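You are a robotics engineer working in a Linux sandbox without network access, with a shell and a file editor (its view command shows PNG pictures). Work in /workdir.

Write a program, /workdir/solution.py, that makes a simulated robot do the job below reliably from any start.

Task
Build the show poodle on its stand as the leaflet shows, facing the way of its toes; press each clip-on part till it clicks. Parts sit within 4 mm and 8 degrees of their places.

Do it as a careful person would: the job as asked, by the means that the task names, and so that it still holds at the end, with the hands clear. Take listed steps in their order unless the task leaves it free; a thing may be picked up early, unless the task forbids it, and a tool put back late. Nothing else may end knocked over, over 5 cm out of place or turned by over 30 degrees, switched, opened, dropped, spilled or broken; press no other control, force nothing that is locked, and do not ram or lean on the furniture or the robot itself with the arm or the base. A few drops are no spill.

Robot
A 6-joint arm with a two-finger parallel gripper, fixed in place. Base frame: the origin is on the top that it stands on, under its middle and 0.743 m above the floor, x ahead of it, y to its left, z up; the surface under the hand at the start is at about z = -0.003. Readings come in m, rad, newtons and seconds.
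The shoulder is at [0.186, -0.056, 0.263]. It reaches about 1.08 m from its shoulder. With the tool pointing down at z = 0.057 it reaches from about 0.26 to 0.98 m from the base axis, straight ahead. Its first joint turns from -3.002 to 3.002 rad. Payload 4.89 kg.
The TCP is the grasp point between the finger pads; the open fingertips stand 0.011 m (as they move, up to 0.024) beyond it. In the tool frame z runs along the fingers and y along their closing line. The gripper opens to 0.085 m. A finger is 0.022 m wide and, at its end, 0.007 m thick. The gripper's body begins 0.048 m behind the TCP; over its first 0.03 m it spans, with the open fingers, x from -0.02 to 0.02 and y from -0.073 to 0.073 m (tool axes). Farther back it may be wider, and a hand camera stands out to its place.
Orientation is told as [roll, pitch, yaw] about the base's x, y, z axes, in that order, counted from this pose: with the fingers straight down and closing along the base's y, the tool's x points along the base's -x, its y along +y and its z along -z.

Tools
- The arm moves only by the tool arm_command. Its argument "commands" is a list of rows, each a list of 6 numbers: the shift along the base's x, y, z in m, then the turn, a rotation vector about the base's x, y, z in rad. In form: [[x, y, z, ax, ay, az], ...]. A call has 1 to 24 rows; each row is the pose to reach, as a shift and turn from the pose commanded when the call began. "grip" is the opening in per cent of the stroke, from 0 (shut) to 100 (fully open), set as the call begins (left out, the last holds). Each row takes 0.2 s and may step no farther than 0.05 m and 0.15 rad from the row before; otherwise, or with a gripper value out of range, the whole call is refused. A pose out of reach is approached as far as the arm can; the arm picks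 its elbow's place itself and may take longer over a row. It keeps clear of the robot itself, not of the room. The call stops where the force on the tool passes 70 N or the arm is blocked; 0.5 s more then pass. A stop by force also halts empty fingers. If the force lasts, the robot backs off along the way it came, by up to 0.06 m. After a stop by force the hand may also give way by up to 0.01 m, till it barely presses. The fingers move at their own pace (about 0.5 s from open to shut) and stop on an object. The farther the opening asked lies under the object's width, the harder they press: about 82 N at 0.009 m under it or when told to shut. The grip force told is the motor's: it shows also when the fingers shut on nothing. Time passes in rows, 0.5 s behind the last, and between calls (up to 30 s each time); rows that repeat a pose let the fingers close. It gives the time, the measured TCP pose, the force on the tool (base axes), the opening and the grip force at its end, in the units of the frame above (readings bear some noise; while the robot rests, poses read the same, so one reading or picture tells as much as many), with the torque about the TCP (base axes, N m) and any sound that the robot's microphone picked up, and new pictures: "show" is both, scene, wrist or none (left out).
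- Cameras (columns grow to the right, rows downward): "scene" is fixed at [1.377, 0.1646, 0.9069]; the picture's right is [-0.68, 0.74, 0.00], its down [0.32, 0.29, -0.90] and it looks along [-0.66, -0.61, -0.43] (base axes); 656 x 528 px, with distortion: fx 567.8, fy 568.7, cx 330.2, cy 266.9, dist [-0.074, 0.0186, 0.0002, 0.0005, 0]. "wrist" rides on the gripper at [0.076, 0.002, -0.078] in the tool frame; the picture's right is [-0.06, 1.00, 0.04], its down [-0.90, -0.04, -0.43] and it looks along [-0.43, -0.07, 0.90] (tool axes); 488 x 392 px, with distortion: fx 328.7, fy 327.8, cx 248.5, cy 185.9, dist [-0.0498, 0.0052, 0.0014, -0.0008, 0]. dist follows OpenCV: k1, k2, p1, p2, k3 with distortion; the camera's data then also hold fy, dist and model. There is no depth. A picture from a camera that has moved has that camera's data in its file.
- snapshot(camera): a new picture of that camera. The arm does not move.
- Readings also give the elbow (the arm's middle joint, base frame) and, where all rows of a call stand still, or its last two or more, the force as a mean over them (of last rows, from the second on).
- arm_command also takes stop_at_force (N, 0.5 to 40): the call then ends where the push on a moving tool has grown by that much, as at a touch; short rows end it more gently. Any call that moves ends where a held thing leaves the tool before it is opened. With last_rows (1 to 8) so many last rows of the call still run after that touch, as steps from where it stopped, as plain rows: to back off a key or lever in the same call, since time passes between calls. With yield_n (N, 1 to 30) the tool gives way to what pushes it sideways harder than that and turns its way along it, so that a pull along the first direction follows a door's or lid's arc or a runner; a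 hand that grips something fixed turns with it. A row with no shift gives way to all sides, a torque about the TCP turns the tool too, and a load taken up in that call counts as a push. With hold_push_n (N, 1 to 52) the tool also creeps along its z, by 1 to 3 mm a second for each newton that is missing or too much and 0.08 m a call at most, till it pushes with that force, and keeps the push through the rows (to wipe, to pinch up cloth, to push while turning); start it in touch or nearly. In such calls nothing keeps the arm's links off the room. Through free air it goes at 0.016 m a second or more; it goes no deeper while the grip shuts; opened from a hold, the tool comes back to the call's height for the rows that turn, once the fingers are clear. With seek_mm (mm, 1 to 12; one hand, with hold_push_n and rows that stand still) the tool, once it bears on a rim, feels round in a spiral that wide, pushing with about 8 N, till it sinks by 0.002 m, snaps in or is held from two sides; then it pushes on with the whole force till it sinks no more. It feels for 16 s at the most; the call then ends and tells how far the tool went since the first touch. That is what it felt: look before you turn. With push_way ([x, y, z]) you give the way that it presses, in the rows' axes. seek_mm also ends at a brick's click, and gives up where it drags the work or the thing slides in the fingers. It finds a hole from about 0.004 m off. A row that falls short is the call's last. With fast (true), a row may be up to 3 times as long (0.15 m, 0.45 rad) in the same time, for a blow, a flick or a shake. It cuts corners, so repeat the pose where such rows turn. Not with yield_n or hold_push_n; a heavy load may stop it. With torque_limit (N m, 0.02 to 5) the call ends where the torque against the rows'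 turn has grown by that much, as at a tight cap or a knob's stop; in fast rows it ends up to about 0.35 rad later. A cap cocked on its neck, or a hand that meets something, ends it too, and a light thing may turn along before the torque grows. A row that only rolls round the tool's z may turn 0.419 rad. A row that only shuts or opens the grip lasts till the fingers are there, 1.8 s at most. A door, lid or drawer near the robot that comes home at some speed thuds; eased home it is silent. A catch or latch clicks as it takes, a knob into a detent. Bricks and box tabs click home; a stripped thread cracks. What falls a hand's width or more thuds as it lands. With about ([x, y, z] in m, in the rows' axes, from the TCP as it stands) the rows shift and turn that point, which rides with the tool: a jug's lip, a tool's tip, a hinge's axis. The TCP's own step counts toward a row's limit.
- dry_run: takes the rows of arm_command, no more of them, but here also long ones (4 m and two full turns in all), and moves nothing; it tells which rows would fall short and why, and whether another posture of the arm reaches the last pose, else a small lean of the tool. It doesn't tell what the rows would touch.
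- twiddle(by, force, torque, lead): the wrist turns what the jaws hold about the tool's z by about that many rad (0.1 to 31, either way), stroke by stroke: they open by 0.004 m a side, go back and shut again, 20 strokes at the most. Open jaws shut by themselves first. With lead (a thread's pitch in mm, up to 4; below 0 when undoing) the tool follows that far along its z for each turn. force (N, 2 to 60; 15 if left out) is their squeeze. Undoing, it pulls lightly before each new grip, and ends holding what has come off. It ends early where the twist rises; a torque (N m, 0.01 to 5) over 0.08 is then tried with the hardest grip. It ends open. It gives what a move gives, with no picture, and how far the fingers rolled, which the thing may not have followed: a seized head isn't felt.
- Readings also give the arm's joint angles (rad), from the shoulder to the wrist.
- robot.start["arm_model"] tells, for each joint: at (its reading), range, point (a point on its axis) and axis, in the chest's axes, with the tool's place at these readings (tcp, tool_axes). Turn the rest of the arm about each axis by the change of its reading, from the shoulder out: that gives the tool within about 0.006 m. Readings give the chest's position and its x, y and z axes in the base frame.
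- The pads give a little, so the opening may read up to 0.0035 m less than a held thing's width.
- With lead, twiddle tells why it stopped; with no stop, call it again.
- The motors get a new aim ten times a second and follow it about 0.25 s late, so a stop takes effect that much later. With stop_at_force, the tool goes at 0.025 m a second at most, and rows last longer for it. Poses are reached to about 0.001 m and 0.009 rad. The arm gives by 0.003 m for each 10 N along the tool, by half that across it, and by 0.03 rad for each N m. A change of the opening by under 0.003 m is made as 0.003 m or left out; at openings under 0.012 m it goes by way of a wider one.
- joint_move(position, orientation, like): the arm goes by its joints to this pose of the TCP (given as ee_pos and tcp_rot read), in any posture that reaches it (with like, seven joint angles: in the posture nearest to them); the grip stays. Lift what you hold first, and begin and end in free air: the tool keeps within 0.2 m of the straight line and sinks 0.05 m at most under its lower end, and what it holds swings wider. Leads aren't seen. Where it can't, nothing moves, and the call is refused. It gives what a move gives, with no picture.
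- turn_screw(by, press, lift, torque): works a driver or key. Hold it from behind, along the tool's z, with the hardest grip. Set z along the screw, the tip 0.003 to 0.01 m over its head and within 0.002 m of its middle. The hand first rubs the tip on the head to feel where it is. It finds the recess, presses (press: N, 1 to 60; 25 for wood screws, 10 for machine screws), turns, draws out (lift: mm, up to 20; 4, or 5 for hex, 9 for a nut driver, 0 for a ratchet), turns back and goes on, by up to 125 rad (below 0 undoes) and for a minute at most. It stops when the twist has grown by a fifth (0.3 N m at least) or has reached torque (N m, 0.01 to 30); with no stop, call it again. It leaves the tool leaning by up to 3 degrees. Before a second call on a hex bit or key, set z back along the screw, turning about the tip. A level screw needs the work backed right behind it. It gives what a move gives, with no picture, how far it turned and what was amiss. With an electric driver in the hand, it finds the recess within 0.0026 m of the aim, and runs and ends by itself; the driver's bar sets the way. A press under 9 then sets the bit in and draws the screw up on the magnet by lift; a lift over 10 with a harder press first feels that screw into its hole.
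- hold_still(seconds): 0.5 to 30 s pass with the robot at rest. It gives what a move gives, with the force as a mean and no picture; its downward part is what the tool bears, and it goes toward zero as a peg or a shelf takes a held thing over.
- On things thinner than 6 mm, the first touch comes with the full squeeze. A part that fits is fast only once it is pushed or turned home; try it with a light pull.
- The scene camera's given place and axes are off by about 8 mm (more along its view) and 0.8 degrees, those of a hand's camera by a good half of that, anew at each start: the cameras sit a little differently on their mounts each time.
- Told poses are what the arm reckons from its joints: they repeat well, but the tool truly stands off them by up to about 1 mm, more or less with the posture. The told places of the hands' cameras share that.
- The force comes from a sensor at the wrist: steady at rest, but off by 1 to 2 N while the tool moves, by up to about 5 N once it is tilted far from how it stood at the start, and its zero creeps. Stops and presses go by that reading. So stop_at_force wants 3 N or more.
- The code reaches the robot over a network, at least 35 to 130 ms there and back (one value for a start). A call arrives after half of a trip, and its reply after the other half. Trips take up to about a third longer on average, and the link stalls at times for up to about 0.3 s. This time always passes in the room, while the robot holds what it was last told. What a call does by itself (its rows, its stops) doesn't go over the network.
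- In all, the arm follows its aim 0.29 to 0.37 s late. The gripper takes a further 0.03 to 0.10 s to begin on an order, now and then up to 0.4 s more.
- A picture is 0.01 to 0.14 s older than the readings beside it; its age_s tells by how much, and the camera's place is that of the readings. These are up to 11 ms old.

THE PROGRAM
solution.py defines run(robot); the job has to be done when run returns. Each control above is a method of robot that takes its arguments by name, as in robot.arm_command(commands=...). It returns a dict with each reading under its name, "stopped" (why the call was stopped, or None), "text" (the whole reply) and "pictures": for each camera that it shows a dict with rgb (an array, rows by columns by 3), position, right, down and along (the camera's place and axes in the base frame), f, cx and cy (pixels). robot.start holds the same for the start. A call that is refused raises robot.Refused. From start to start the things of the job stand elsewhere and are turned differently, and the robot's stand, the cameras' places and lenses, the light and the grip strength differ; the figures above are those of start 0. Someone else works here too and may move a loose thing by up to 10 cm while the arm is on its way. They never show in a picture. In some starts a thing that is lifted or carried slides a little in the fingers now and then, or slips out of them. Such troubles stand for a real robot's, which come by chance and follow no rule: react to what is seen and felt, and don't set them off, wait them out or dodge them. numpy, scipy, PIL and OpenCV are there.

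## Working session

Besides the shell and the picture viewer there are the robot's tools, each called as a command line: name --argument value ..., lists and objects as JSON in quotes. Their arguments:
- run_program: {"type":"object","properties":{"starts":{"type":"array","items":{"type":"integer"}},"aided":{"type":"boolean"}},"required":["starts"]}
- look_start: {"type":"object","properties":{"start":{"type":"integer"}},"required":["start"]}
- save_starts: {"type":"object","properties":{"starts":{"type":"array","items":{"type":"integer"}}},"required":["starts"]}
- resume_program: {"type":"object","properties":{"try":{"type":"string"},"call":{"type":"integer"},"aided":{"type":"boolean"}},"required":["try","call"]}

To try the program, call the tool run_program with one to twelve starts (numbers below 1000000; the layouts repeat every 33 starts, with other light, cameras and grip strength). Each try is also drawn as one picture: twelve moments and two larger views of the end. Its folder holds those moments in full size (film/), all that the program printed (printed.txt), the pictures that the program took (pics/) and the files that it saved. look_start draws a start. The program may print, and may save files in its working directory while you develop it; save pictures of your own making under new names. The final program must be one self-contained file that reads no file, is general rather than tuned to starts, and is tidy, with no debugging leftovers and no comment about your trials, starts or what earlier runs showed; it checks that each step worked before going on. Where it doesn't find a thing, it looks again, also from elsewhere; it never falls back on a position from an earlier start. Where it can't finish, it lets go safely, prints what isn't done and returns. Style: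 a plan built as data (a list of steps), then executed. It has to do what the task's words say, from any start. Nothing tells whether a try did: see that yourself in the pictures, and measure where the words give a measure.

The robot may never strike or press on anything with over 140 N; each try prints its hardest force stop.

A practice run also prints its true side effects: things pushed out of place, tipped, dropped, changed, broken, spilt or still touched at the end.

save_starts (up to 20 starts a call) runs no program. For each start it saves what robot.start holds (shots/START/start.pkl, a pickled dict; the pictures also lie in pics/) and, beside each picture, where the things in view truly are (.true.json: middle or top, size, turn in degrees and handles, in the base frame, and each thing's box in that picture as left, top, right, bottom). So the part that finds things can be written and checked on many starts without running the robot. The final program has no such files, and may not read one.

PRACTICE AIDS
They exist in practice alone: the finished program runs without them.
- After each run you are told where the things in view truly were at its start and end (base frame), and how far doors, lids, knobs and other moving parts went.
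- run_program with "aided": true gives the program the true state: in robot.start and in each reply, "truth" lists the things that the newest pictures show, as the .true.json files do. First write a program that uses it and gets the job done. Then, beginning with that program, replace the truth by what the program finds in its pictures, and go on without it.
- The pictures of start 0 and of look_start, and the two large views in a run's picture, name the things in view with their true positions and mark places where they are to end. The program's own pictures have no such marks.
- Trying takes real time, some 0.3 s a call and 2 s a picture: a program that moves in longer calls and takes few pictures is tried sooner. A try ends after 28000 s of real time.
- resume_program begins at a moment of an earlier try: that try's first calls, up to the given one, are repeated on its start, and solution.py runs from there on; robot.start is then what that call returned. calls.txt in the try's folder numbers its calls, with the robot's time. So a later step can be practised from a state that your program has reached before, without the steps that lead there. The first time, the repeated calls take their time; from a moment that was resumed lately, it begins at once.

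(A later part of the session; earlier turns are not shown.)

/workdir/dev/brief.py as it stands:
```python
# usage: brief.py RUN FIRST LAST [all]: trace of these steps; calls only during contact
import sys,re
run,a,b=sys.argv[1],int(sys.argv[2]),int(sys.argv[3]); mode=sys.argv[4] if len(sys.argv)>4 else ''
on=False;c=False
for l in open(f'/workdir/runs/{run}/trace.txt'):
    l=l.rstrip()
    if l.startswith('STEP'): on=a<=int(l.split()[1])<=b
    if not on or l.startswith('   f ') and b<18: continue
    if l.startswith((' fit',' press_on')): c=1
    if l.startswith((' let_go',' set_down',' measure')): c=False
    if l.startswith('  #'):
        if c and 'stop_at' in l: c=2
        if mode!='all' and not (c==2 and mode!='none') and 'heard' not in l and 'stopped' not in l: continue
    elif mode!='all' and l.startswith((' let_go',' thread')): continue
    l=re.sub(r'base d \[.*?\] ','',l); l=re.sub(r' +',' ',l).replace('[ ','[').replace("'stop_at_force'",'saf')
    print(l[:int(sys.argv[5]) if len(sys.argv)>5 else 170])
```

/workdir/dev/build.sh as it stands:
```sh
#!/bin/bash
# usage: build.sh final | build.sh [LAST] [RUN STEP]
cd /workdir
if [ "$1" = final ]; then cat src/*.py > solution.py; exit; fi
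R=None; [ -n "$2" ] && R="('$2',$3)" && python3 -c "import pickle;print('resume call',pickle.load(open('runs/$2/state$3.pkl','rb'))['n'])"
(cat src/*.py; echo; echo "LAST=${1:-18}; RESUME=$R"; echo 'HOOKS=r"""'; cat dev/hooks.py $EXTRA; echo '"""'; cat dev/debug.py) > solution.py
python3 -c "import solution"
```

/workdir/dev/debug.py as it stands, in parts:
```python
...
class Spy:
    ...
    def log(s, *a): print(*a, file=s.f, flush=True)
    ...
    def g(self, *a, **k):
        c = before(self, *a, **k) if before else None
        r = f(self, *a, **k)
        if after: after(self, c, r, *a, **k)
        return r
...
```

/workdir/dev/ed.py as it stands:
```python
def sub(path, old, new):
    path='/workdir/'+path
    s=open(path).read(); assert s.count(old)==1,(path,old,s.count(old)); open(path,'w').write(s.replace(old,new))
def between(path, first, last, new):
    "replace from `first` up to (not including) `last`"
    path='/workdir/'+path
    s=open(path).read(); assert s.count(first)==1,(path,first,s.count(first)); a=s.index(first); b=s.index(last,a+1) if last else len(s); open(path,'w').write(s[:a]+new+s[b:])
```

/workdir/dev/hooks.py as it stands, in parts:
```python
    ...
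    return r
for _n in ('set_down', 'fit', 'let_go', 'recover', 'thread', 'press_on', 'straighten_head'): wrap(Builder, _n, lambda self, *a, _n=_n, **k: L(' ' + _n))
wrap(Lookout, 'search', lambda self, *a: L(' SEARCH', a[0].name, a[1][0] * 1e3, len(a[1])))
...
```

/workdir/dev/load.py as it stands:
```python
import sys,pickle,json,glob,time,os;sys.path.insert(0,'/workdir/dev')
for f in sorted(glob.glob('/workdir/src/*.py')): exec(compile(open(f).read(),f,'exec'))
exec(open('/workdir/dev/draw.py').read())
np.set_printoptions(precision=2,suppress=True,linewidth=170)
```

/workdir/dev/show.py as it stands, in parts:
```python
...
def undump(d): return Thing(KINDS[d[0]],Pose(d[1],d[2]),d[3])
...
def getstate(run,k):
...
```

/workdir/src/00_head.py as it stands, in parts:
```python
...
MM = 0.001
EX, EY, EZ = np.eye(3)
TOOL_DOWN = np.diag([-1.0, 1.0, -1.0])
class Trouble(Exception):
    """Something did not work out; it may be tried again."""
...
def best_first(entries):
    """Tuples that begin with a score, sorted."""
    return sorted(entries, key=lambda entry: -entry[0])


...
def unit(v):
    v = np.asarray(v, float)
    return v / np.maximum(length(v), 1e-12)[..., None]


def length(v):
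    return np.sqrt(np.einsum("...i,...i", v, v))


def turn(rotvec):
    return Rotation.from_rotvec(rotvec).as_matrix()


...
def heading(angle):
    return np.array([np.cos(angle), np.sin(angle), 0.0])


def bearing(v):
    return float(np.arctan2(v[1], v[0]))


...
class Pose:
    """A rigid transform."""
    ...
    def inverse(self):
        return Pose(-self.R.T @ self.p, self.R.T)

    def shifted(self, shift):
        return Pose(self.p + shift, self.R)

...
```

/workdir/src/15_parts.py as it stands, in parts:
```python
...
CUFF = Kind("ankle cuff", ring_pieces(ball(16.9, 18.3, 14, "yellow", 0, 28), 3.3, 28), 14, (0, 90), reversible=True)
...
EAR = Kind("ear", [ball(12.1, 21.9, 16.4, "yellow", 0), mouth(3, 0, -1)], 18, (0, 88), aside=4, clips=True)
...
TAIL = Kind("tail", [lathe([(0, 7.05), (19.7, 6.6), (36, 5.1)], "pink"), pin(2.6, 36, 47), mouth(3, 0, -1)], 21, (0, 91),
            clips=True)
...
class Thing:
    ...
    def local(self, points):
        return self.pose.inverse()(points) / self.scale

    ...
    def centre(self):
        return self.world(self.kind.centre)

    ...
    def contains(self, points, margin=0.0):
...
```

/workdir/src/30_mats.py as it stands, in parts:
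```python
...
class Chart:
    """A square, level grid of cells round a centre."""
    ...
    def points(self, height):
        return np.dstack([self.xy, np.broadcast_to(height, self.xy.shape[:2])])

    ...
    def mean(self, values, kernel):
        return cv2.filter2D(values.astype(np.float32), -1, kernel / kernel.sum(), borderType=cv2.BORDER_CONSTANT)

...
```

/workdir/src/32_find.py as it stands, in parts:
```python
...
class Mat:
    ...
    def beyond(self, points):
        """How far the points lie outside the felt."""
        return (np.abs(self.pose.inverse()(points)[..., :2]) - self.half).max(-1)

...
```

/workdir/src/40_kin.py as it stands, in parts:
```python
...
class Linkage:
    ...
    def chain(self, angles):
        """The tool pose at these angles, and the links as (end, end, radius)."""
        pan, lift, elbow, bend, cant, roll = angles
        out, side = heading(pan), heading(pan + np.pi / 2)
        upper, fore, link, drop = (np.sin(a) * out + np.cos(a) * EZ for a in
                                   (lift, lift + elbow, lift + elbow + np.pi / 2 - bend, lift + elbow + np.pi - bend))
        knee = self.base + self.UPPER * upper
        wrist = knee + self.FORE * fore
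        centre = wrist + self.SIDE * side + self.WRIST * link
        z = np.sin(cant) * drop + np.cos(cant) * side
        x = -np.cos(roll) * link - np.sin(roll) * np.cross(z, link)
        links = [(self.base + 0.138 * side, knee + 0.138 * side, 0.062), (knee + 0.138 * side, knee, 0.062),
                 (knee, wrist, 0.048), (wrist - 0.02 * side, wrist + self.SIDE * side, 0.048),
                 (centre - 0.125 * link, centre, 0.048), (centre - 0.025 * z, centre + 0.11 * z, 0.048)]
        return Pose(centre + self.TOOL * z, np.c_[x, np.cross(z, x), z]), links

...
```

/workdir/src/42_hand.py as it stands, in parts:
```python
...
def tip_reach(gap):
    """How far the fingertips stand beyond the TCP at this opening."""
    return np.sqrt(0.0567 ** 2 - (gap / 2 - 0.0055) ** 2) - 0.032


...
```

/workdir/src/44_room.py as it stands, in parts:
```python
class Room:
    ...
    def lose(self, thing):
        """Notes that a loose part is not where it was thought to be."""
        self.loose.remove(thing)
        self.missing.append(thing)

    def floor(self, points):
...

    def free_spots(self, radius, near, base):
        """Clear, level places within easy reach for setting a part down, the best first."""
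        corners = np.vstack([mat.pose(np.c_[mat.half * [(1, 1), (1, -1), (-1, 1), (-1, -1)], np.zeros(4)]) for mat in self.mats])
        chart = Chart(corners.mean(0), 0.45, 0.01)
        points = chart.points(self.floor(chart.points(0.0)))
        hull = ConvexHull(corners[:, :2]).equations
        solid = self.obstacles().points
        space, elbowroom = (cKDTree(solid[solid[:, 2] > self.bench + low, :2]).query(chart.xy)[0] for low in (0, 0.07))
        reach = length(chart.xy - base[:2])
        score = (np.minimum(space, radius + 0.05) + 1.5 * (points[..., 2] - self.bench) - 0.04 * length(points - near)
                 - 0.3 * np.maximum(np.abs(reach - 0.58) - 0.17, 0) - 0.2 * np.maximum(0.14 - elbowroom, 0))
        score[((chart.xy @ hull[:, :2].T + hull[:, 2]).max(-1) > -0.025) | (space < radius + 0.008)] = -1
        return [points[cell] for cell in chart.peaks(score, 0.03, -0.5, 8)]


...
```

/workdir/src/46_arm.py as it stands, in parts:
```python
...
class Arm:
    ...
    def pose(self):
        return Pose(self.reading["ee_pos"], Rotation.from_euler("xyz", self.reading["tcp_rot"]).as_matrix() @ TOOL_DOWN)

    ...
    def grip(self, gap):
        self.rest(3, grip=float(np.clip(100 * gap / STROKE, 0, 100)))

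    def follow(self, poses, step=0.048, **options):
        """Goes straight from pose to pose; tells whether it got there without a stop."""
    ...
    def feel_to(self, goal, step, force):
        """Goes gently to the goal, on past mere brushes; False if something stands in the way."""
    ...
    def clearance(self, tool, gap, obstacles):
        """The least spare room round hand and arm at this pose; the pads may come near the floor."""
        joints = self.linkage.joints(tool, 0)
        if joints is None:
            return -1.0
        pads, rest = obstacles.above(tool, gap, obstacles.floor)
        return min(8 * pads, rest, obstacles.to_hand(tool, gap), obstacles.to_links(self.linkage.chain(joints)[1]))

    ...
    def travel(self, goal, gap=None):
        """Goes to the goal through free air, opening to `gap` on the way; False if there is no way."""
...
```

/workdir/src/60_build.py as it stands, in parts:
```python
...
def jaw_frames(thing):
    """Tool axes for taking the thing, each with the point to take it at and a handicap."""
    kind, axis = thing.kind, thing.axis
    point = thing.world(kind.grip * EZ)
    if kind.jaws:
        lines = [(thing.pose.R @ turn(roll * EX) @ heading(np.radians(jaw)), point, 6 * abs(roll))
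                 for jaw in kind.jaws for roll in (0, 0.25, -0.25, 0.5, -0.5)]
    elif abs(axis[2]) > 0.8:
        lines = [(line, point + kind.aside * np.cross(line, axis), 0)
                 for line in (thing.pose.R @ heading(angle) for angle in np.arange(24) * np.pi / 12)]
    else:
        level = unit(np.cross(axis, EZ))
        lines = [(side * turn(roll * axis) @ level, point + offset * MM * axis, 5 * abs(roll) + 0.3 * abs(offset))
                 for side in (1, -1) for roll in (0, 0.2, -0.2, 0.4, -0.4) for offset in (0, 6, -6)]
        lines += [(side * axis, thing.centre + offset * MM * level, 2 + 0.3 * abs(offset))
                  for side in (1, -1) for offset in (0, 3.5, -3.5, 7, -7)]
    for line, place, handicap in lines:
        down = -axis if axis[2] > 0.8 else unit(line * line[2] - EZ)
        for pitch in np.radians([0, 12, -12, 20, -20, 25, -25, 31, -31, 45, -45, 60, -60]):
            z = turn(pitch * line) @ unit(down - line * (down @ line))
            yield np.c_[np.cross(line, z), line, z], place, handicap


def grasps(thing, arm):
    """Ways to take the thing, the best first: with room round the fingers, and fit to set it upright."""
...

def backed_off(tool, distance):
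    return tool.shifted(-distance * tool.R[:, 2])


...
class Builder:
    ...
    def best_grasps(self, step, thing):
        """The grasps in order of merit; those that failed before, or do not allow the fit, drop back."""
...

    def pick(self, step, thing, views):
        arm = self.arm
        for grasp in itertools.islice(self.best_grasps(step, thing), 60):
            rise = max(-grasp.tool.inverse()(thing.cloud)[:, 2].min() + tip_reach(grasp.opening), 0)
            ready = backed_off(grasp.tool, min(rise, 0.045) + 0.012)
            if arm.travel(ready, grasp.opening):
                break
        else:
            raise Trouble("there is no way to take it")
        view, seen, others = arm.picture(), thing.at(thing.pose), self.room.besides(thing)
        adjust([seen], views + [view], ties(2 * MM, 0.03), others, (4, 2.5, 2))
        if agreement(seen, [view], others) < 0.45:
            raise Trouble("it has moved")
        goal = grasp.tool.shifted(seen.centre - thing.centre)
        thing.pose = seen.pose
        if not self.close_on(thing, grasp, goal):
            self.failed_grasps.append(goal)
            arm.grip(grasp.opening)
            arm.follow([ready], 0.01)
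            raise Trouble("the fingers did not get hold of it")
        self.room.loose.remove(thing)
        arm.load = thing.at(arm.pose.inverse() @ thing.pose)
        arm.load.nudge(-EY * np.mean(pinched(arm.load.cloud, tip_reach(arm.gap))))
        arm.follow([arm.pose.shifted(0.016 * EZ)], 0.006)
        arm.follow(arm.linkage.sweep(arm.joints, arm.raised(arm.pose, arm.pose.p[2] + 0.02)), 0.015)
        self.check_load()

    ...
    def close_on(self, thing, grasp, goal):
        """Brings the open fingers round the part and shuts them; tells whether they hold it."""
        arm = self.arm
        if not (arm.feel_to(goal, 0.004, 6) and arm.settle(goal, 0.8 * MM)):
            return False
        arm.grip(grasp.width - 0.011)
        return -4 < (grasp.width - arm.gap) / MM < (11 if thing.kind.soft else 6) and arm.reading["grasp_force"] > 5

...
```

```bash
cd /workdir && cat > /tmp/e4.py <<'EOF'
exec(open('/workdir/dev/ed.py').read())
B='src/60_build.py'; S='src/50_survey.py'; R='src/44_room.py'; K='src/40_kin.py'
between(K,'''        links = [''','''        return Pose(centre + self.TOOL''','''        links = [(self.base + 0.138 * side, knee + 0.138 * side, 0.052), (knee + 0.138 * side, knee, 0.058),
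                 (knee, wrist, 0.044), (wrist - 0.02 * side, wrist + self.SIDE * side, 0.045),
                 (centre - 0.125 * link, centre, 0.045), (centre - 0.025 * z, centre + 0.11 * z, 0.045)]
''')
sub(B,'[0, 12, -12, 20, -20, 25, -25, 31, -31, 45, -45, 60, -60]','[0, 12, -12, 20, -20, 25, -25, 31, -31, 38, -38, 46, -46, 60, -60]')
sub(B,'''        return -4 < (grasp.width - arm.gap) / MM < (11 if thing.kind.soft else 6)''','''        if thing.kind.soft and arm.reading["grasp_force"] < 9:
            arm.grip(grasp.width - 0.0145)
        return -4 < (grasp.width - arm.gap) / MM < (14 if thing.kind.soft else 6)''')
sub(B,'''def backed_off(tool, distance):''','''def escapes(thing, obstacles):
    """Level shifts that bring a hemmed-in thing into the open, the best first."""
    cloud, found = thing.cloud, []
    near = obstacles.points[length(obstacles.points - thing.centre) < thing.kind.radius + 0.12]
    space, touched = obstacles.tree.query(cloud)[0].min(), thing.contains(near, -MM).sum()
    for angle in np.arange(36) * np.pi / 18:
        for shift in np.arange(0.01, 0.12, 0.01)[:, None] * heading(angle):
            if thing.contains(near - shift, -MM).sum() > touched + 1:
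                break
            found.append((min(obstacles.tree.query(cloud + shift)[0].min(), 0.022) - 0.08 * length(shift), shift))
    return [shift for score, shift in best_first(found) if score > space + 2 * MM]


def shoves(thing, arm):
    """Ways to push a hemmed-in thing into the open with the shut fingers: (first tool pose, shift)."""
    obstacles, cloud = arm.room.obstacles(thing), thing.cloud
    leans = [np.zeros(3)] + [lean * heading(angle) for lean in (0.3, 0.6, 0.9) for angle in np.arange(8) * np.pi / 4]
    for shift in escapes(thing, obstacles)[:30]:
        way = unit(shift)
        for height, lean, yaw in itertools.product((0.3, 0.65), leans, bearing(way) + np.arange(4) * np.pi / 2):
            tips = Pose(np.r_[thing.centre[:2], cloud[:, 2].min() + height * np.ptp(cloud[:, 2])],
                        turn(lean) @ turn(yaw * EZ) @ TOOL_DOWN)
            tool = backed_off(tips.shifted(way * (((cloud - thing.centre) @ way).min() - 0.015)), tip_reach(0))
            if all(arm.clearance(tool.shifted(share * shift), 0, obstacles) > 0 for share in (0, 0.6, 1.2)):
                yield tool, shift + 0.005 * way


def backed_off(tool, distance):''')
between(B,'''    def pick(self, step, thing, views):''','''        view, seen, others =''','''    def shove(self, thing):
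        """Pushes a hemmed-in part into the open; tells whether there was a way to."""
        arm = self.arm
        for tool, shift in itertools.islice(shoves(thing, arm), 10):
            if arm.travel(backed_off(tool, 0.035), 0):
                reached = arm.feel_to(tool, 0.004, 4)
                if reached:
                    arm.follow([tool.shifted(shift)], 0.004, stop_at_force=3)
                arm.shift(-0.04 * tool.R[:, 2])
                if reached:
                    self.room.lose(thing)
                    return True
        return False

    def pick(self, step, thing, views):
        arm = self.arm
        for grasp in itertools.islice(self.best_grasps(step, thing), 60):
            rise = max(-grasp.tool.inverse()(thing.cloud)[:, 2].min() + tip_reach(grasp.opening), 0)
            ready = backed_off(grasp.tool, min(rise, 0.045) + 0.012)
            if arm.travel(ready, grasp.opening):
                break
        else:
            self.shove(thing)
            raise Trouble("there is no way to take it")
        if grasp.merit < -17 and self.shove(thing):
            raise Trouble("it lay too close to something")
''')
EOF
python3 /tmp/e4.py; dev/build.sh; cat > /tmp/t1.py <<'EOF'
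__name__='x'; exec(open('/workdir/dev/show.py').read())
import time
b=getstate('019_start29',3); arm=b.arm; room=b.room
t=[t for t in room.loose if t.kind is CUFF][0]
print([round(g.merit,1) for g in grasps(t,arm)[:5]])
for run,k,kind,n in (('019_start1','end',TAIL,1130),('019_start1','end',TAIL,1185),('019_start4',14,EAR,950)):
    b=getstate(run,k); arm=b.arm; room=b.room
    pics,fits=pickle.load(open(f'/workdir/runs/{run}/log.pkl','rb'))
    f=[f for f in fits if f[1]=='measure' and f[0]>=n][0]; t=undump(f[2]); room.loose=[o for o in room.loose if length(o.centre-t.centre)>.05]+[t]
    print(t.kind.name,t.centre*1e3,t.axis,[round(g.merit,1) for g in grasps(t,arm)[:3]])
    t0=time.time(); E=escapes(t,room.obstacles(t)); print(len(E),[(e*1e3).round().tolist() for e in E[:4]],time.time()-t0)
    for tool,s in itertools.islice(shoves(t,arm),3): print(tool.p*1e3,tool.R[:,2],s*1e3,time.time()-t0)
    print(time.time()-t0)
EOF
python3 /tmp/t1.py
```

```text
[np.float64(-0.9), np.float64(-1.0), np.float64(-1.9), np.float64(-2.0), np.float64(-3.5)]
tail [ 408.07 -442.37    1.  ] [1.   0.03 0.03] [np.float64(-18.5), np.float64(-18.5), np.float64(-24.0)]
76 [[-10.0, 17.0, 0.0], [-13.0, 15.0, 0.0], [-15.0, 13.0, 0.0], [-23.0, 19.0, 0.0]] 0.16748595237731934
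6.11822509765625
tail [ 413.15 -446.26   -1.  ] [ 0.99 -0.03 -0.09] []
93 [[-19.0, 23.0, 0.0], [-23.0, 19.0, 0.0], [-31.0, 26.0, 0.0], [-35.0, 20.0, 0.0]] 0.14580440521240234
5.9875993728637695
ear [ 370.46 -211.9     7.35] [-0.48 -0.87  0.07] [np.float64(-27.2), np.float64(-27.4), np.float64(-27.8)]
0 [] 0.05482196807861328
0.10914778709411621
```

```bash
cd /workdir && grep -n "pic" runs/019_start4/trace.txt | awk -F'#' '$2+0>945 && $2+0<962'; python3 dev/show.py 019_start4 /tmp/b.png 953 956 && python3 -c "
import cv2,numpy as np
a=cv2.imread('/tmp/b.png');cv2.imwrite('/tmp/c.png',cv2.resize(a,None,fx=.8,fy=.8))"
```

```text
1130:  #948 pic look
1133:  #952 pic look
1136:  #956 pic look
1139:  #959 pic pickTraceback (most recent call last):
  File "/workdir/dev/show.py", line 41, in <module>
    ims.append(crop(t,V[n],o,label=f'{n} {f[1]} {t.kind.name}') if a[-1]=='c' else whole(V[n],[] if a[-1]=='r' else [t]+o))
                                                                                         ~^^^
KeyError: 953
```

View /tmp/c.png

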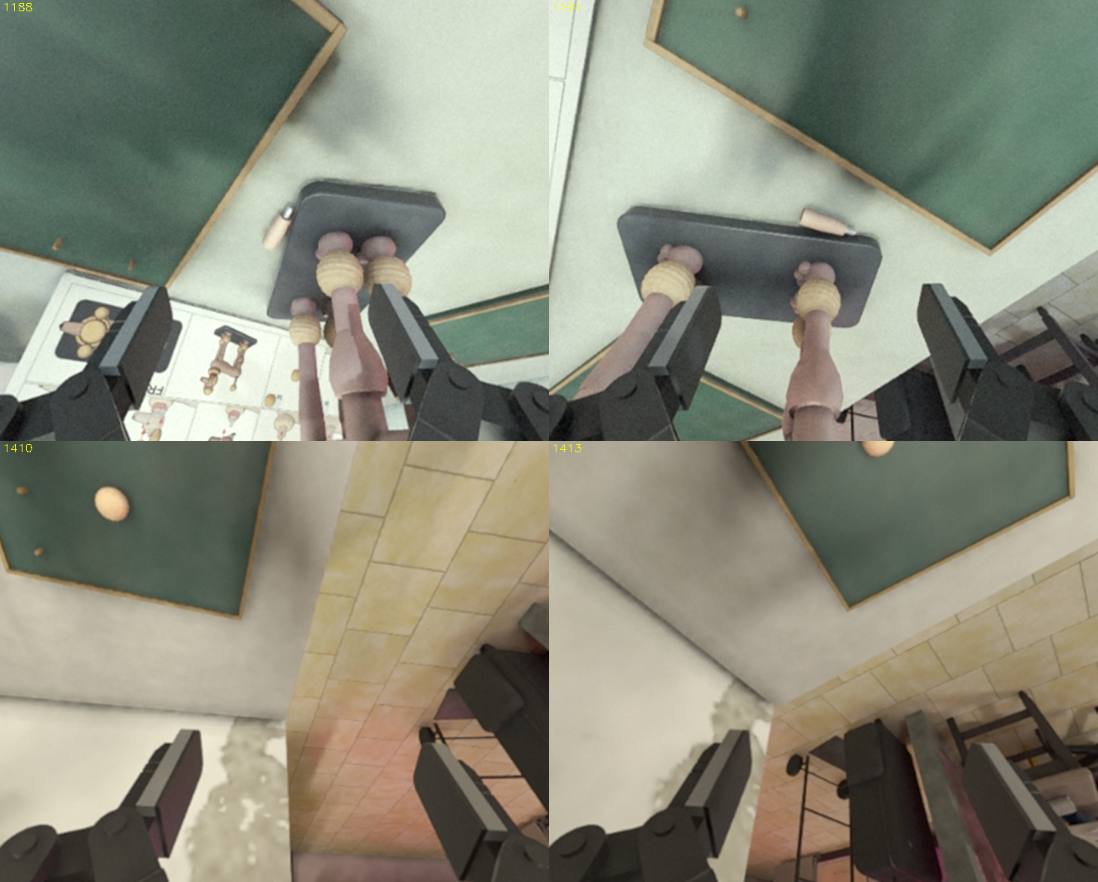

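```bash
cd /workdir && python3 dev/show.py 019_start4 /tmp/b.png 952r 956r && python3 -c "
import cv2,numpy as np
a=cv2.imread('/tmp/b.png');cv2.imwrite('/tmp/c.png',cv2.resize(a,None,fx=.7,fy=.7))"
```

```text
(no output)
```

View /tmp/c.png

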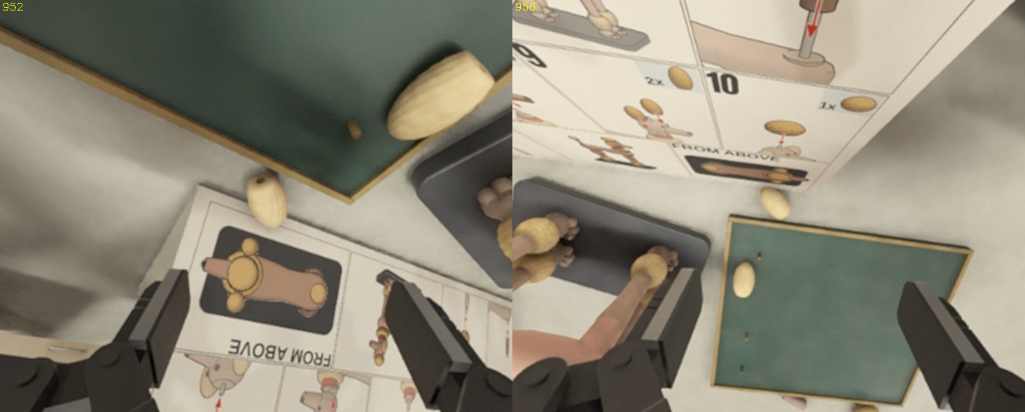

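```bash
cd /workdir && cat > /tmp/e5.py <<'EOF'
exec(open('/workdir/dev/ed.py').read())
B='src/60_build.py'; S='src/50_survey.py'; R='src/44_room.py'; K='src/40_kin.py'
between(B,'''def escapes(''','''def shoves(''','')
sub(B,'escapes(thing, obstacles)[:30]','arm.room.escapes(thing)')
between(R,'''    def free_spots(''','''        solid = self.obstacles().points''','''    def outside(self, points):
        """How far the points lie outside the stretch of bench that the mats span."""
        corners = [mat.pose(np.c_[mat.half * [(1, 1), (1, -1), (-1, 1), (-1, -1)], np.zeros(4)]) for mat in self.mats]
        hull = ConvexHull(np.vstack(corners)[:, :2]).equations
        return (points[..., :2] @ hull[:, :2].T + hull[:, 2]).max(-1)

    def escapes(self, thing):
        """Level shifts that bring a hemmed-in thing into the open, the best first."""
        tree, found = self.obstacles(thing).tree, []
        for angle in np.arange(36) * np.pi / 18:
            shifts = np.arange(0, 0.13, 0.004)[:, None] * heading(angle)
            space, outside = tree.query(thing.centre + shifts)[0], self.outside(thing.centre + shifts)
            passable = (np.minimum.accumulate(space) > 0.7 * space[0]) & (outside < max(outside[0], -0.03) + 0.01)
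            gain = np.minimum(space * passable, thing.kind.radius + 0.015) - space[0] - 0.06 * length(shifts)
            found.append((gain.max(), shifts[gain.argmax()]))
        return [shift for gain, shift in best_first(found) if gain > 2 * MM]

    def free_spots(self, radius, near, base):
        """Clear, level places within easy reach for setting a part down, the best first."""
        chart = Chart(np.mean([mat.pose.p for mat in self.mats], 0), 0.45, 0.01)
        points = chart.points(self.floor(chart.points(0.0)))
''')
sub(R,'''score[((chart.xy @ hull[:, :2].T + hull[:, 2]).max(-1) > -0.025) |''','''score[(self.outside(points) > -0.025) |''')
EOF
python3 /tmp/e5.py; dev/build.sh; sed -i 's/escapes(t,room.obstacles(t))/room.escapes(t)/; s/E\[:4\]/E/' /tmp/t1.py; python3 /tmp/t1.py
```

```text
[np.float64(-0.9), np.float64(-1.0), np.float64(-1.9), np.float64(-2.0), np.float64(-3.5)]
tail [ 408.07 -442.37    1.  ] [1.   0.03 0.03] [np.float64(-18.5), np.float64(-18.5), np.float64(-24.0)]
18 [[-71.0, 13.0, 0.0], [-45.0, 16.0, 0.0], [-120.0, 0.0, 0.0], [-28.0, 16.0, 0.0], [-18.0, 15.0, 0.0], [-10.0, 17.0, 0.0], [-13.0, 15.0, 0.0], [-3.0, 16.0, 0.0], [-7.0, 19.0, 0.0], [0.0, 16.0, 0.0], [3.0, 16.0, 0.0], [10.0, 17.0, 0.0], [7.0, 19.0, 0.0], [15.0, 18.0, 0.0], [21.0, 18.0, 0.0], [31.0, 18.0, 0.0], [63.0, 11.0, 0.0], [45.0, 16.0, 0.0]] 0.011983871459960938
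3.620668649673462
tail [ 413.15 -446.26   -1.  ] [ 0.99 -0.03 -0.09] []
18 [[-56.0, 21.0, 0.0], [-83.0, 15.0, 0.0], [-35.0, 20.0, 0.0], [-25.0, 21.0, 0.0], [-128.0, 0.0, 0.0], [-12.0, 21.0, 0.0], [-18.0, 21.0, 0.0], [-8.0, 23.0, 0.0], [-3.0, 20.0, 0.0], [0.0, 20.0, 0.0], [3.0, 20.0, 0.0], [8.0, 23.0, 0.0], [12.0, 21.0, 0.0], [18.0, 21.0, 0.0], [67.0, 12.0, 0.0], [25.0, 21.0, 0.0], [38.0, 22.0, 0.0], [49.0, 18.0, 0.0]] 0.011608600616455078
3.613880157470703
ear [ 370.46 -211.9     7.35] [-0.48 -0.87  0.07] [np.float64(-27.2), np.float64(-27.4), np.float64(-27.8)]
17 [[40.0, -69.0, 0.0], [-13.0, 71.0, 0.0], [11.0, -4.0, 0.0], [5.0, 15.0, 0.0], [8.0, 9.0, 0.0], [4.0, 24.0, 0.0], [12.0, -10.0, 0.0], [9.0, 8.0, 0.0], [12.0, -2.0, 0.0], [6.0, 10.0, 0.0], [8.0, 1.0, 0.0], [15.0, -18.0, 0.0], [8.0, 0.0, 0.0], [10.0, -6.0, 0.0], [8.0, 3.0, 0.0], [0.0, 40.0, 0.0], [10.0, 6.0, 0.0]] 0.011588335037231445
[ 385.7  -233.23   30.94] [-0.4  -0.4  -0.83] [-13.37  75.83   0.  ] 0.2214219570159912
[ 385.7  -233.23   30.94] [-0.4  -0.4  -0.83] [-13.37  75.83   0.  ] 0.22383642196655273
[ 385.7  -233.23   30.94] [-0.4  -0.4  -0.83] [-13.37  75.83   0.  ] 0.22626566886901855
0.22642827033996582
```

```bash
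cd /workdir && cat > /tmp/e6.py <<'EOF'
exec(open('/workdir/dev/ed.py').read())
B='src/60_build.py'
between(B,'''        way = unit(shift)
''','''            if all(arm.clearance(tool.shifted(share''','''        way = unit(shift)
        behind = np.r_[thing.centre[:2], cloud[:, 2].min()] + way * (((cloud - thing.centre) @ way).min() - 0.015)
        places = [behind + aside * MM * np.cross(EZ, way) + share * np.ptp(cloud[:, 2]) * EZ
                  for aside in (0, 7, -7) for share in (0.3, 0.65)]
        for place, lean, yaw in itertools.product(places, leans, bearing(way) + np.arange(4) * np.pi / 2):
            tool = backed_off(Pose(place, turn(lean) @ turn(yaw * EZ) @ TOOL_DOWN), tip_reach(0))
''')
EOF
python3 /tmp/e6.py; dev/build.sh; sed -i 's/,\[(e\*1e3).round().tolist() for e in E\]//' /tmp/t1.py; python3 /tmp/t1.py
```

```text
[np.float64(-0.9), np.float64(-1.0), np.float64(-1.9), np.float64(-2.0), np.float64(-3.5)]
tail [ 408.07 -442.37    1.  ] [1.   0.03 0.03] [np.float64(-18.5), np.float64(-18.5), np.float64(-24.0)]
18 0.01209568977355957
10.199800491333008
tail [ 413.15 -446.26   -1.  ] [ 0.99 -0.03 -0.09] []
18 0.012341499328613281
10.217999458312988
ear [ 370.46 -211.9     7.35] [-0.48 -0.87  0.07] [np.float64(-27.2), np.float64(-27.4), np.float64(-27.8)]
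17 0.012206077575683594
[ 370.36 -171.07   30.94] [-0.4  -0.4  -0.83] [ 42.5  -73.61   0.  ] 0.20569324493408203
[ 385.7  -233.23   30.94] [-0.4  -0.4  -0.83] [-13.37  75.83   0.  ] 0.41320013999938965
[ 385.7  -233.23   30.94] [-0.4  -0.4  -0.83] [-13.37  75.83   0.  ] 0.41559433937072754
0.4157698154449463
```

```bash
cd /workdir && cat > /tmp/t2.py <<'EOF'
__name__='x'; exec(open('/workdir/dev/show.py').read())
run,k,kind,n='019_start1','end',TAIL,1130
b=getstate(run,k); arm=b.arm; room=b.room
pics,fits=pickle.load(open(f'/workdir/runs/{run}/log.pkl','rb'))
f=[f for f in fits if f[1]=='measure' and f[0]>=n][0]; thing=undump(f[2]); room.loose=[o for o in room.loose if length(o.centre-thing.centre)>.05]+[thing]
st=room.built[0]; print(st.local(thing.centre)*1e3*st.scale, st.scale, st.pose.R[:,0], room.bench, [m.beyond(thing.centre) for m in room.mats])
ob, cloud = arm.room.obstacles(thing), thing.cloud
leans = [np.zeros(3)] + [lean * heading(angle) for lean in (0.3, 0.6, 0.9) for angle in np.arange(8) * np.pi / 4]
for shift in arm.room.escapes(thing):
    way = unit(shift)
    behind = np.r_[thing.centre[:2], cloud[:, 2].min()] + way * (((cloud - thing.centre) @ way).min() - 0.015)
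    places = [behind + aside * MM * np.cross(EZ, way) + share * np.ptp(cloud[:, 2]) * EZ for aside in (0, 7, -7) for share in (0.3, 0.65)]
    R=[]
    for (i,place), lean, yaw in itertools.product(enumerate(places), leans, np.arange(4) * np.pi / 2):
        tool = backed_off(Pose(place, turn(lean) @ turn((bearing(way)+yaw) * EZ) @ TOOL_DOWN), tip_reach(0))
        c=[arm.clearance(tool.shifted(share * shift), 0, ob) for share in (0, 0.6, 1.2)]
        R.append((min(c),np.array(c)*1e3,i,lean,yaw))
    print((shift*1e3).round(),best_first(R)[0][1:])
EOF
python3 /tmp/t2.py
```

```text
[-50.41 -63.5    7.32] 0.9447716410742668 [-0.97 -0.23  0.  ] -0.006278267132368211 [np.float64(0.04980904236738262), np.float64(0.2616667778428117)]
[-71.  13.   0.] (array([-18.35, -17.91, -17.91]), 1, array([-0.64,  0.64,  0.  ]), np.float64(4.71238898038469))
[-45.  16.   0.] (array([-16.3 ,  -0.26,   7.01]), 5, array([-0.42,  0.42,  0.  ]), np.float64(1.5707963267948966))
[-120.    0.    0.] (array([ -1.62, -12.7 , -20.58]), 5, array([0. , 0.9, 0. ]), np.float64(3.141592653589793))
[-28.  16.   0.] (array([-46.06, -46.06, -23.19]), 1, array([0., 0., 0.]), np.float64(0.0))
[-18.  15.   0.] (array([-46.06, -46.06, -46.06]), 1, array([0., 0., 0.]), np.float64(0.0))
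[-10.  17.   0.] (array([-46.06, -46.06, -46.06]), 1, array([0., 0., 0.]), np.float64(0.0))
[-13.  15.   0.] (array([-46.06, -46.06, -46.06]), 1, array([0., 0., 0.]), np.float64(0.0))
[-3. 16.  0.] (array([-23.73, -23.73, -23.73]), 1, array([-0.3,  0. ,  0. ]), np.float64(3.141592653589793))
[-7. 19.  0.] (array([-46.06, -46.06, -24.17]), 1, array([0., 0., 0.]), np.float64(1.5707963267948966))
[ 0. 16.  0.] (array([-20.05, -20.05, -20.05]), 3, array([-0.3,  0. ,  0. ]), np.float64(3.141592653589793))
[ 3. 16.  0.] (array([-46.06, -46.06, -46.06]), 1, array([0., 0., 0.]), np.float64(1.5707963267948966))
[10. 17.  0.] (array([-46.06, -46.06, -46.06]), 1, array([0., 0., 0.]), np.float64(0.0))
[ 7. 19.  0.] (array([-46.06, -46.06, -46.06]), 1, array([0., 0., 0.]), np.float64(1.5707963267948966))
[15. 18.  0.] (array([-36.69, -31.06, -25.12]), 3, array([-0.21, -0.21,  0.  ]), np.float64(1.5707963267948966))
[21. 18.  0.] (array([-31.22, -31.22,  -6.66]), 3, array([0. , 0.6, 0. ]), np.float64(3.141592653589793))
[31. 18.  0.] (array([-12.25, -12.25, -12.25]), 3, array([-0.64,  0.64,  0.  ]), np.float64(0.0))
[63. 11.  0.] (array([-1.26,  1.27,  2.87]), 3, array([-0.42,  0.42,  0.  ]), np.float64(4.71238898038469))
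[45. 16.  0.] (array([-1.52,  1.21,  1.21]), 3, array([-0.42,  0.42,  0.  ]), np.float64(4.71238898038469))
```

```bash
cd /workdir && cat > /tmp/e6.py <<'EOF'
exec(open('/workdir/dev/ed.py').read())
B='src/60_build.py'
between(B,'''def shoves(''','''def backed_off(''','''def shoves(thing, arm):
    """Ways to push a hemmed-in thing into the open with the shut fingers: (first tool pose, shift)."""
    obstacles, cloud = arm.room.obstacles(thing), thing.cloud
    leans = [np.zeros(3)] + [lean * heading(angle) for lean in (0.3, 0.6, 0.9) for angle in np.arange(8) * np.pi / 4]
    for least, shift in itertools.product((0, -2 * MM), arm.room.escapes(thing)):
        way = unit(shift)
        behind = np.r_[thing.centre[:2], cloud[:, 2].min()] + way * (((cloud - thing.centre) @ way).min() - 0.015)
        places = [behind + aside * MM * np.cross(EZ, way) + share * np.ptp(cloud[:, 2]) * EZ
                  for aside in (0, 7, -7) for share in (0.3, 0.65)]
        for place, lean, yaw in itertools.product(places, leans, bearing(way) + np.arange(4) * np.pi / 2):
            tool = backed_off(Pose(place, turn(lean) @ turn(yaw * EZ) @ TOOL_DOWN), tip_reach(0))
            if all(arm.clearance(tool.shifted(share * shift), 0, obstacles) > least for share in (0, 0.6, 1.1)):
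                yield tool, shift + 0.005 * way
                break


''')
sub('dev/hooks.py',"'straighten_head')","'straighten_head', 'shove')")
EOF
python3 /tmp/e6.py; dev/build.sh;  python3 /tmp/t1.py | tail -22; grep -n "^  #11[0-2]" runs/019_start1/trace.txt | cut -c1-120 | tail -14
```

```text
[np.float64(-0.9), np.float64(-1.0), np.float64(-1.9), np.float64(-2.0), np.float64(-3.5)]
tail [ 408.07 -442.37    1.  ] [1.   0.03 0.03] [np.float64(-18.5), np.float64(-18.5), np.float64(-24.0)]
18 0.012255191802978516
[ 379.25 -432.31   22.6 ] [-0.4  -0.4  -0.83] [67.95 11.98  0.  ] 19.575610160827637
[ 379.57 -439.09   22.6 ] [-0.4  -0.4  -0.83] [49.8  18.13  0.  ] 19.8960542678833
19.896292686462402
tail [ 413.15 -446.26   -1.  ] [ 0.99 -0.03 -0.09] []
18 0.011829376220703125
[ 374.39 -438.77   25.95] [-0.   -0.3  -0.96] [71.89 12.68  0.  ] 18.422648191452026
20.111870765686035
ear [ 370.46 -211.9     7.35] [-0.48 -0.87  0.07] [np.float64(-27.2), np.float64(-27.4), np.float64(-27.8)]
17 0.011730670928955078
[ 370.36 -171.07   30.94] [-0.4  -0.4  -0.83] [ 42.5  -73.61   0.  ] 0.2041015625
[ 385.7  -233.23   30.94] [-0.4  -0.4  -0.83] [-13.37  75.83   0.  ] 0.29160404205322266
[ 370.2  -171.03   25.96] [-0.55 -0.55 -0.62] [ 18.64 -22.22   0.  ] 3.1766881942749023
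3.1769371032714844
1307:  #1110 pic look
1308:  #1112 t1586 16 [ 33.8 -10.2  -8.7] {'grip': 100.0} -> [ 466.1 -505.3  251.3] F [0.4, 2.0, 1.8] gap 84.7/0 
1309:  #1113 pic look
1310:  #1115 t1591 21 [-28.4  -8.   26.6] {'grip': 100.0} -> [ 437.7 -513.5  277.9] F [0.0, 2.1, 0.7] gap 84.7/0 
1311:  #1116 t1594 13 [-18.3  11.9 -20.3] {'grip': 100.0} -> [ 419.2 -501.4  257.9] F [0.0, 2.2, 0.8] gap 84.7/0 
1312:  #1117 pic look
1313:  #1119 t1598 16 [ 20.8 -27.   -6.2] {'grip': 100.0} -> [ 440.3 -528.1  251.7] F [0.6, 1.7, 1.4] gap 84.7/0 
1314:  #1120 pic look
1317:  #1122 t1604 21 [32.3 13.9 -8.3] {'grip': 100.0} -> [ 472.2 -514.3  243.4] F [0.3, 1.7, 1.6] gap 84.7/0 
1318:  #1123 t1609 20 [ 22.5  19.7 -36.6] {'grip': 100.0} -> [ 495.1 -494.   206.7] F [0.5, 1.3, 0.6] gap 84.7/0 
1319:  #1124 pic look
1320:  #1126 t1613 18 [-23.1 101.5 -22. ] {'grip': 100.0} -> [ 471.1 -392.6  184.6] F [0.9, 2.2, 0.0] gap 84.7/0 
1321:  #1127 pic look
1322:  #1129 t1616 9 [ 64.5 -58.9   0.1] {'grip': 100.0} -> [ 536.2 -452.3  184.8] F [0.5, 2.1, 0.3] gap 84.7/0 
```

```bash
cd /workdir && mkdir -p runs/x1 && cp runs/019_start1/stateend.pkl runs/x1/state16.pkl && dev/build.sh 18 x1 16; tail -3 runs/019_start1/calls.txt | cut -c1-150
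```

```text
resume call 1192
1190 1687.3 s arm_command
1191 1687.4 s snapshot
1192 1690.5 s arm_command
```

resume_program --try "019_start1" --call 1192 --aided true

```text
start 1: the program ran to its end; ended at 2158 s after 277 calls; force stops 0; side effects: none; picture: runs/020_start1/film.png
truly, at the start (base frame, m): poodle stand middle [0.376, -0.517, 0.032], turned -166.0 degrees; ankle cuff middle [0.273, -0.874, 0.015], turned -123.0 degrees; ankle cuff middle [0.28, -0.821, 0.015], turned -141.0 degrees; ankle cuff middle [0.346, -0.794, 0.015], turned 155.0 degrees; ankle cuff middle [0.363, -0.741, 0.015], turned 115.0 degrees; poodle body middle [0.43, -0.82, 0.056], turned -123.0 degrees; poodle neck middle [0.493, -0.2, 0.022], turned -173.0 degrees; mane ring middle [0.546, -0.202, 0.013], turned 128.0 degrees; model collar middle [0.508, -0.306, 0.007], turned -95.0 degrees; foreleg middle [0.237, -0.681, 0.004], turned 142.0 degrees; foreleg middle [0.31, -0.66, 0.008], turned 151.0 degrees; hind leg middle [0.248, -0.76, 0.015], turned -32.0 degrees; hind leg middle [0.182, -0.738, 0.007], turned 71.0 degrees; poodle head middle [0.417, -0.32, 0.026], turned -141.0 degrees; poodle ear middle [0.25, -0.239, 0.005], turned 28.0 degrees; poodle ear middle [0.313, -0.277, 0.02], turned -165.0 degrees
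truly, at the end (base frame, m): poodle stand middle [0.375, -0.516, 0.032], turned -167.0 degrees; ankle cuff middle [0.32, -0.51, 0.038], turned -108.0 degrees; ankle cuff middle [0.422, -0.487, 0.038], turned -153.0 degrees; ankle cuff middle [0.328, -0.544, 0.038], turned 126.0 degrees; ankle cuff middle [0.429, -0.521, 0.038], turned 144.0 degrees; poodle body middle [0.373, -0.516, 0.164], turned -167.0 degrees; poodle neck middle [0.321, -0.528, 0.183], turned 143.0 degrees; mane ring middle [0.321, -0.528, 0.174], turned 130.0 degrees; model collar middle [0.321, -0.528, 0.19], turned -118.0 degrees; foreleg middle [0.328, -0.544, 0.086], turned 60.0 degrees; foreleg middle [0.32, -0.511, 0.086], turned 86.0 degrees; hind leg middle [0.429, -0.521, 0.086], turned -35.0 degrees; hind leg middle [0.422, -0.488, 0.086], turned -159.0 degrees; poodle head middle [0.306, -0.532, 0.228], turned -167.0 degrees; poodle ear middle [0.314, -0.495, 0.224], turned -68.0 degrees; poodle ear middle [0.329, -0.561, 0.225], turned 134.0 degrees
The poodle is built, and every clip-on part has clicked.
```

```bash
cd /workdir && python3 dev/brief.py 020_start1 16 18 none 170 | grep -v "^ load\|^ model\|^ home"
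```

```text
STEP 16 tail call 1193 t 0 cpu 1
 measure tail [412.7 -445.6 0.5] moved [-0.5 0.6 1.3] tilt 90 like 0.98 views 2
 GRASPS 0
 shove
 #1203 t1729 20 [71.6 12.6 0.3] {saf: 3} -> [409.2 -430.9 22.7] F [1.1, 1.7, -0.6] gap 0.0/61 {'stopped': 'row 9:force'}
 TROUBLE there is no way to take it
 SEARCH tail [412.7 -445.6 0.5] 1
 measure tail [431.6 -440.9 0.5] moved [0.4 0.1 0.9] tilt 90 like 0.95 views 2
 GRASPS 6
 shove
 #1227 t1769 21 [-80.5 14.6 -0.1] {saf: 3} -> [432.2 -422.1 23.4] F [1.1, 2.2, -0.8] gap 0.0/62 {'stopped': 'row 14force'}
 TROUBLE it lay too close to something
 SEARCH tail [431.6 -440.9 0.5] 1
 measure tail [414.7 -442.2 0.3] moved [0. 0.1 0.8] tilt 91 like 0.94 views 2
 GRASPS 4
 shove
 TROUBLE it lay too close to something
 SEARCH tail [414.7 -442.2 0.3] 1
 measure tail [454.8 -426.9 -0.1] moved [-0.1 -0.5 -0.6] tilt 91 like 0.89 views 2
 GRASPS 2
 shove
 #1271 t1856 10 [-6.7 -7.4 -34. ] {saf: 4} -> [497.2 -420. 31. ] F [1.3, 0.9, 0.9] gap 0.0/61 {'stopped': 'row 10force'}
 #1272 t1857 3 [-1.4 -1.8 -5.6] {saf: 4} -> [497.2 -419.9 31. ] F [1.2, 0.7, 1.3] gap 0.0/62 {'stopped': 'row 3:force'}
 #1273 t1858 3 [-1.4 -1.9 -5.6] {saf: 4} -> [497.2 -420. 31. ] F [1.0, 1.1, 1.1] gap 0.0/61 {'stopped': 'row 2:force'}
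 #1278 t1866 19 [64.7 -23.4 0.7] {saf: 3} -> [445.1 -420.1 20.8] F [1.0, 1.3, 0.0] gap 0.0/61 {'stopped': 'row 7:force'}
 TROUBLE it lay too close to something
 SEARCH tail [454.8 -426.9 -0.1] 1
 measure tail [461.4 -436.8 0.5] moved [0.2 -0. 0.6] tilt 91 like 0.97 views 2
 GRASPS 7
 shove
 #1303 t1915 17 [58.2 -21. -0.3] {saf: 3} -> [459.9 -423.3 23.9] F [1.1, 2.9, -0.1] gap 0.0/59 {'stopped': 'row 8:force'}
 TROUBLE it lay too close to something
 SEARCH tail [461.4 -436.8 0.5] 1
 measure tail [466.4 -442.5 0.4] moved [-0.2 -0. 0.2] tilt 91 like 0.94 views 2
 GRASPS 7
 shove
 TROUBLE it lay too close to something
 SEARCH tail [466.4 -442.5 0.4] 1
 measure tail [505.8 -456. 0.3] moved [1. 0.2 0.2] tilt 92 like 0.96 views 2
 grasp w12.6 o28.6 m-3.1 tilt25 slant66 1
 gap 11.2/76 True
 fit
 set_down
 #1360 t2004 7 [0.2 -0.6 -5.9] {saf: 3} -> [499.6 -349.9 30.7] F [2.1, 2.7, 2.2] gap 11.2/77 {'stopped': 'row 7:force'}
 measure tail [478.4 -341.6 24.1] moved [-0.3 -0.1 -1. ] tilt 0 like 0.97 views 2
 grasp w12.6 o28.6 m7.9 tilt0 slant1 0
 gap 12.3/77 True
 fit
 #1394 t2050 2 [0.1 0.2 -2.7] -> [437.3 -501.5 199.6] F [1.5, 5.8, 20.6] gap 12.3/77 {'heard': 'snap'}
 seated tail d [0.2 0.3 -0.4] rot [0. 0.1 0.5]
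STEP 17 pompom call 1405 t 2063 cpu 62
 measure pompom [363.3 -210.3 13.9] moved [0.9 -0.5 0.2] tilt 0 like 0.99 views 4
 grasp w27.4 o43.4 m6.9 tilt12 slant12 0
 gap 23.9/57 True
 fit
 #1444 t2119 2 [0.1 0.1 -2.7] -> [435.1 -504.7 225.6] F [2.7, 3.7, 17.5] gap 27.2/77 {'heard': 'snap'}
 seated pompom d [-0.2 -0.3 1. ] rot [-0. -0. 0.7]
STEP 18 inspect call 1453
 f stand [0. 0. 0.] tilt 0.0 err [-1.4 0. 2. ] truetilt 0
 f ankle cuff [-55.4 18.4 32.9] tilt 0.0 err [-0.5 -0.5 0. ] truetilt 0
 f ankle cuff [-55.4 -18.9 32.8] tilt 0.1 err [-1.2 -0.1 -0.1] truetilt 0
 f ankle cuff [54.7 18.3 32.2] tilt 0.0 err [-1. -0.1 -0.6] truetilt 0
 f ankle cuff [55.2 -18.1 32.4] tilt 0.0 err [-1.1 -0.7 -0.4] truetilt 0
 f hind leg [-55.4 17.8 60.1] tilt 0.3 err [-0.8 -0. -0.4] truetilt 0
 f hind leg [-55. -17.8 61.5] tilt 0.3 err [-1.1 -0.2 0.9] truetilt 0
 f foreleg [55. 18.1 61.1] tilt 0.2 err [-1.3 0. 0.6] truetilt 0
 f foreleg [54.5 -17.6 60.4] tilt 0.1 err [-0.2 0. -0. ] truetilt 0
 f body [-0.1 -0.5 122.2] tilt 0.3 err [-0.2 0. -0.3] truetilt 0
 f neck [57.7 0.2 179.7] tilt 0.1 err [-0.5 -0.1 0.4] truetilt 0
 f mane ring [57.9 -0.6 179.8] tilt 0.8 err [-0.9 0.6 0. ] truetilt 0
 f collar [58.4 -0.1 202.6] tilt 0.2 err [-1.2 0.1 0.4] truetilt 0
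 f head [57.6 0.5 222.3] tilt 0.6 err [-1.3 0.2 0.2] truetilt 0
 f ear [58. 37.1 225.1] tilt 0.3 err [-1. -1. -0.5] truetilt 0
 f ear [57.4 -35.3 224.8] tilt 0.1 err [-0.4 -0.2 0.2] truetilt 0
 f topknot [57.7 0.7 262.1] tilt 0.7
 f tail [-68.2 -0.7 178.9] tilt 0.1
 f pompom [-68.2 -0.9 216.3] tilt 0.2
END call 1469 t 2158 cpu 71
```

```bash
cd /workdir && dev/build.sh && rm -rf runs/x1 && df -h . | tail -1 && du -sh runs
```

```text
/dev/vda        252G  4.6G   77G   6% /
3.1G	runs
```

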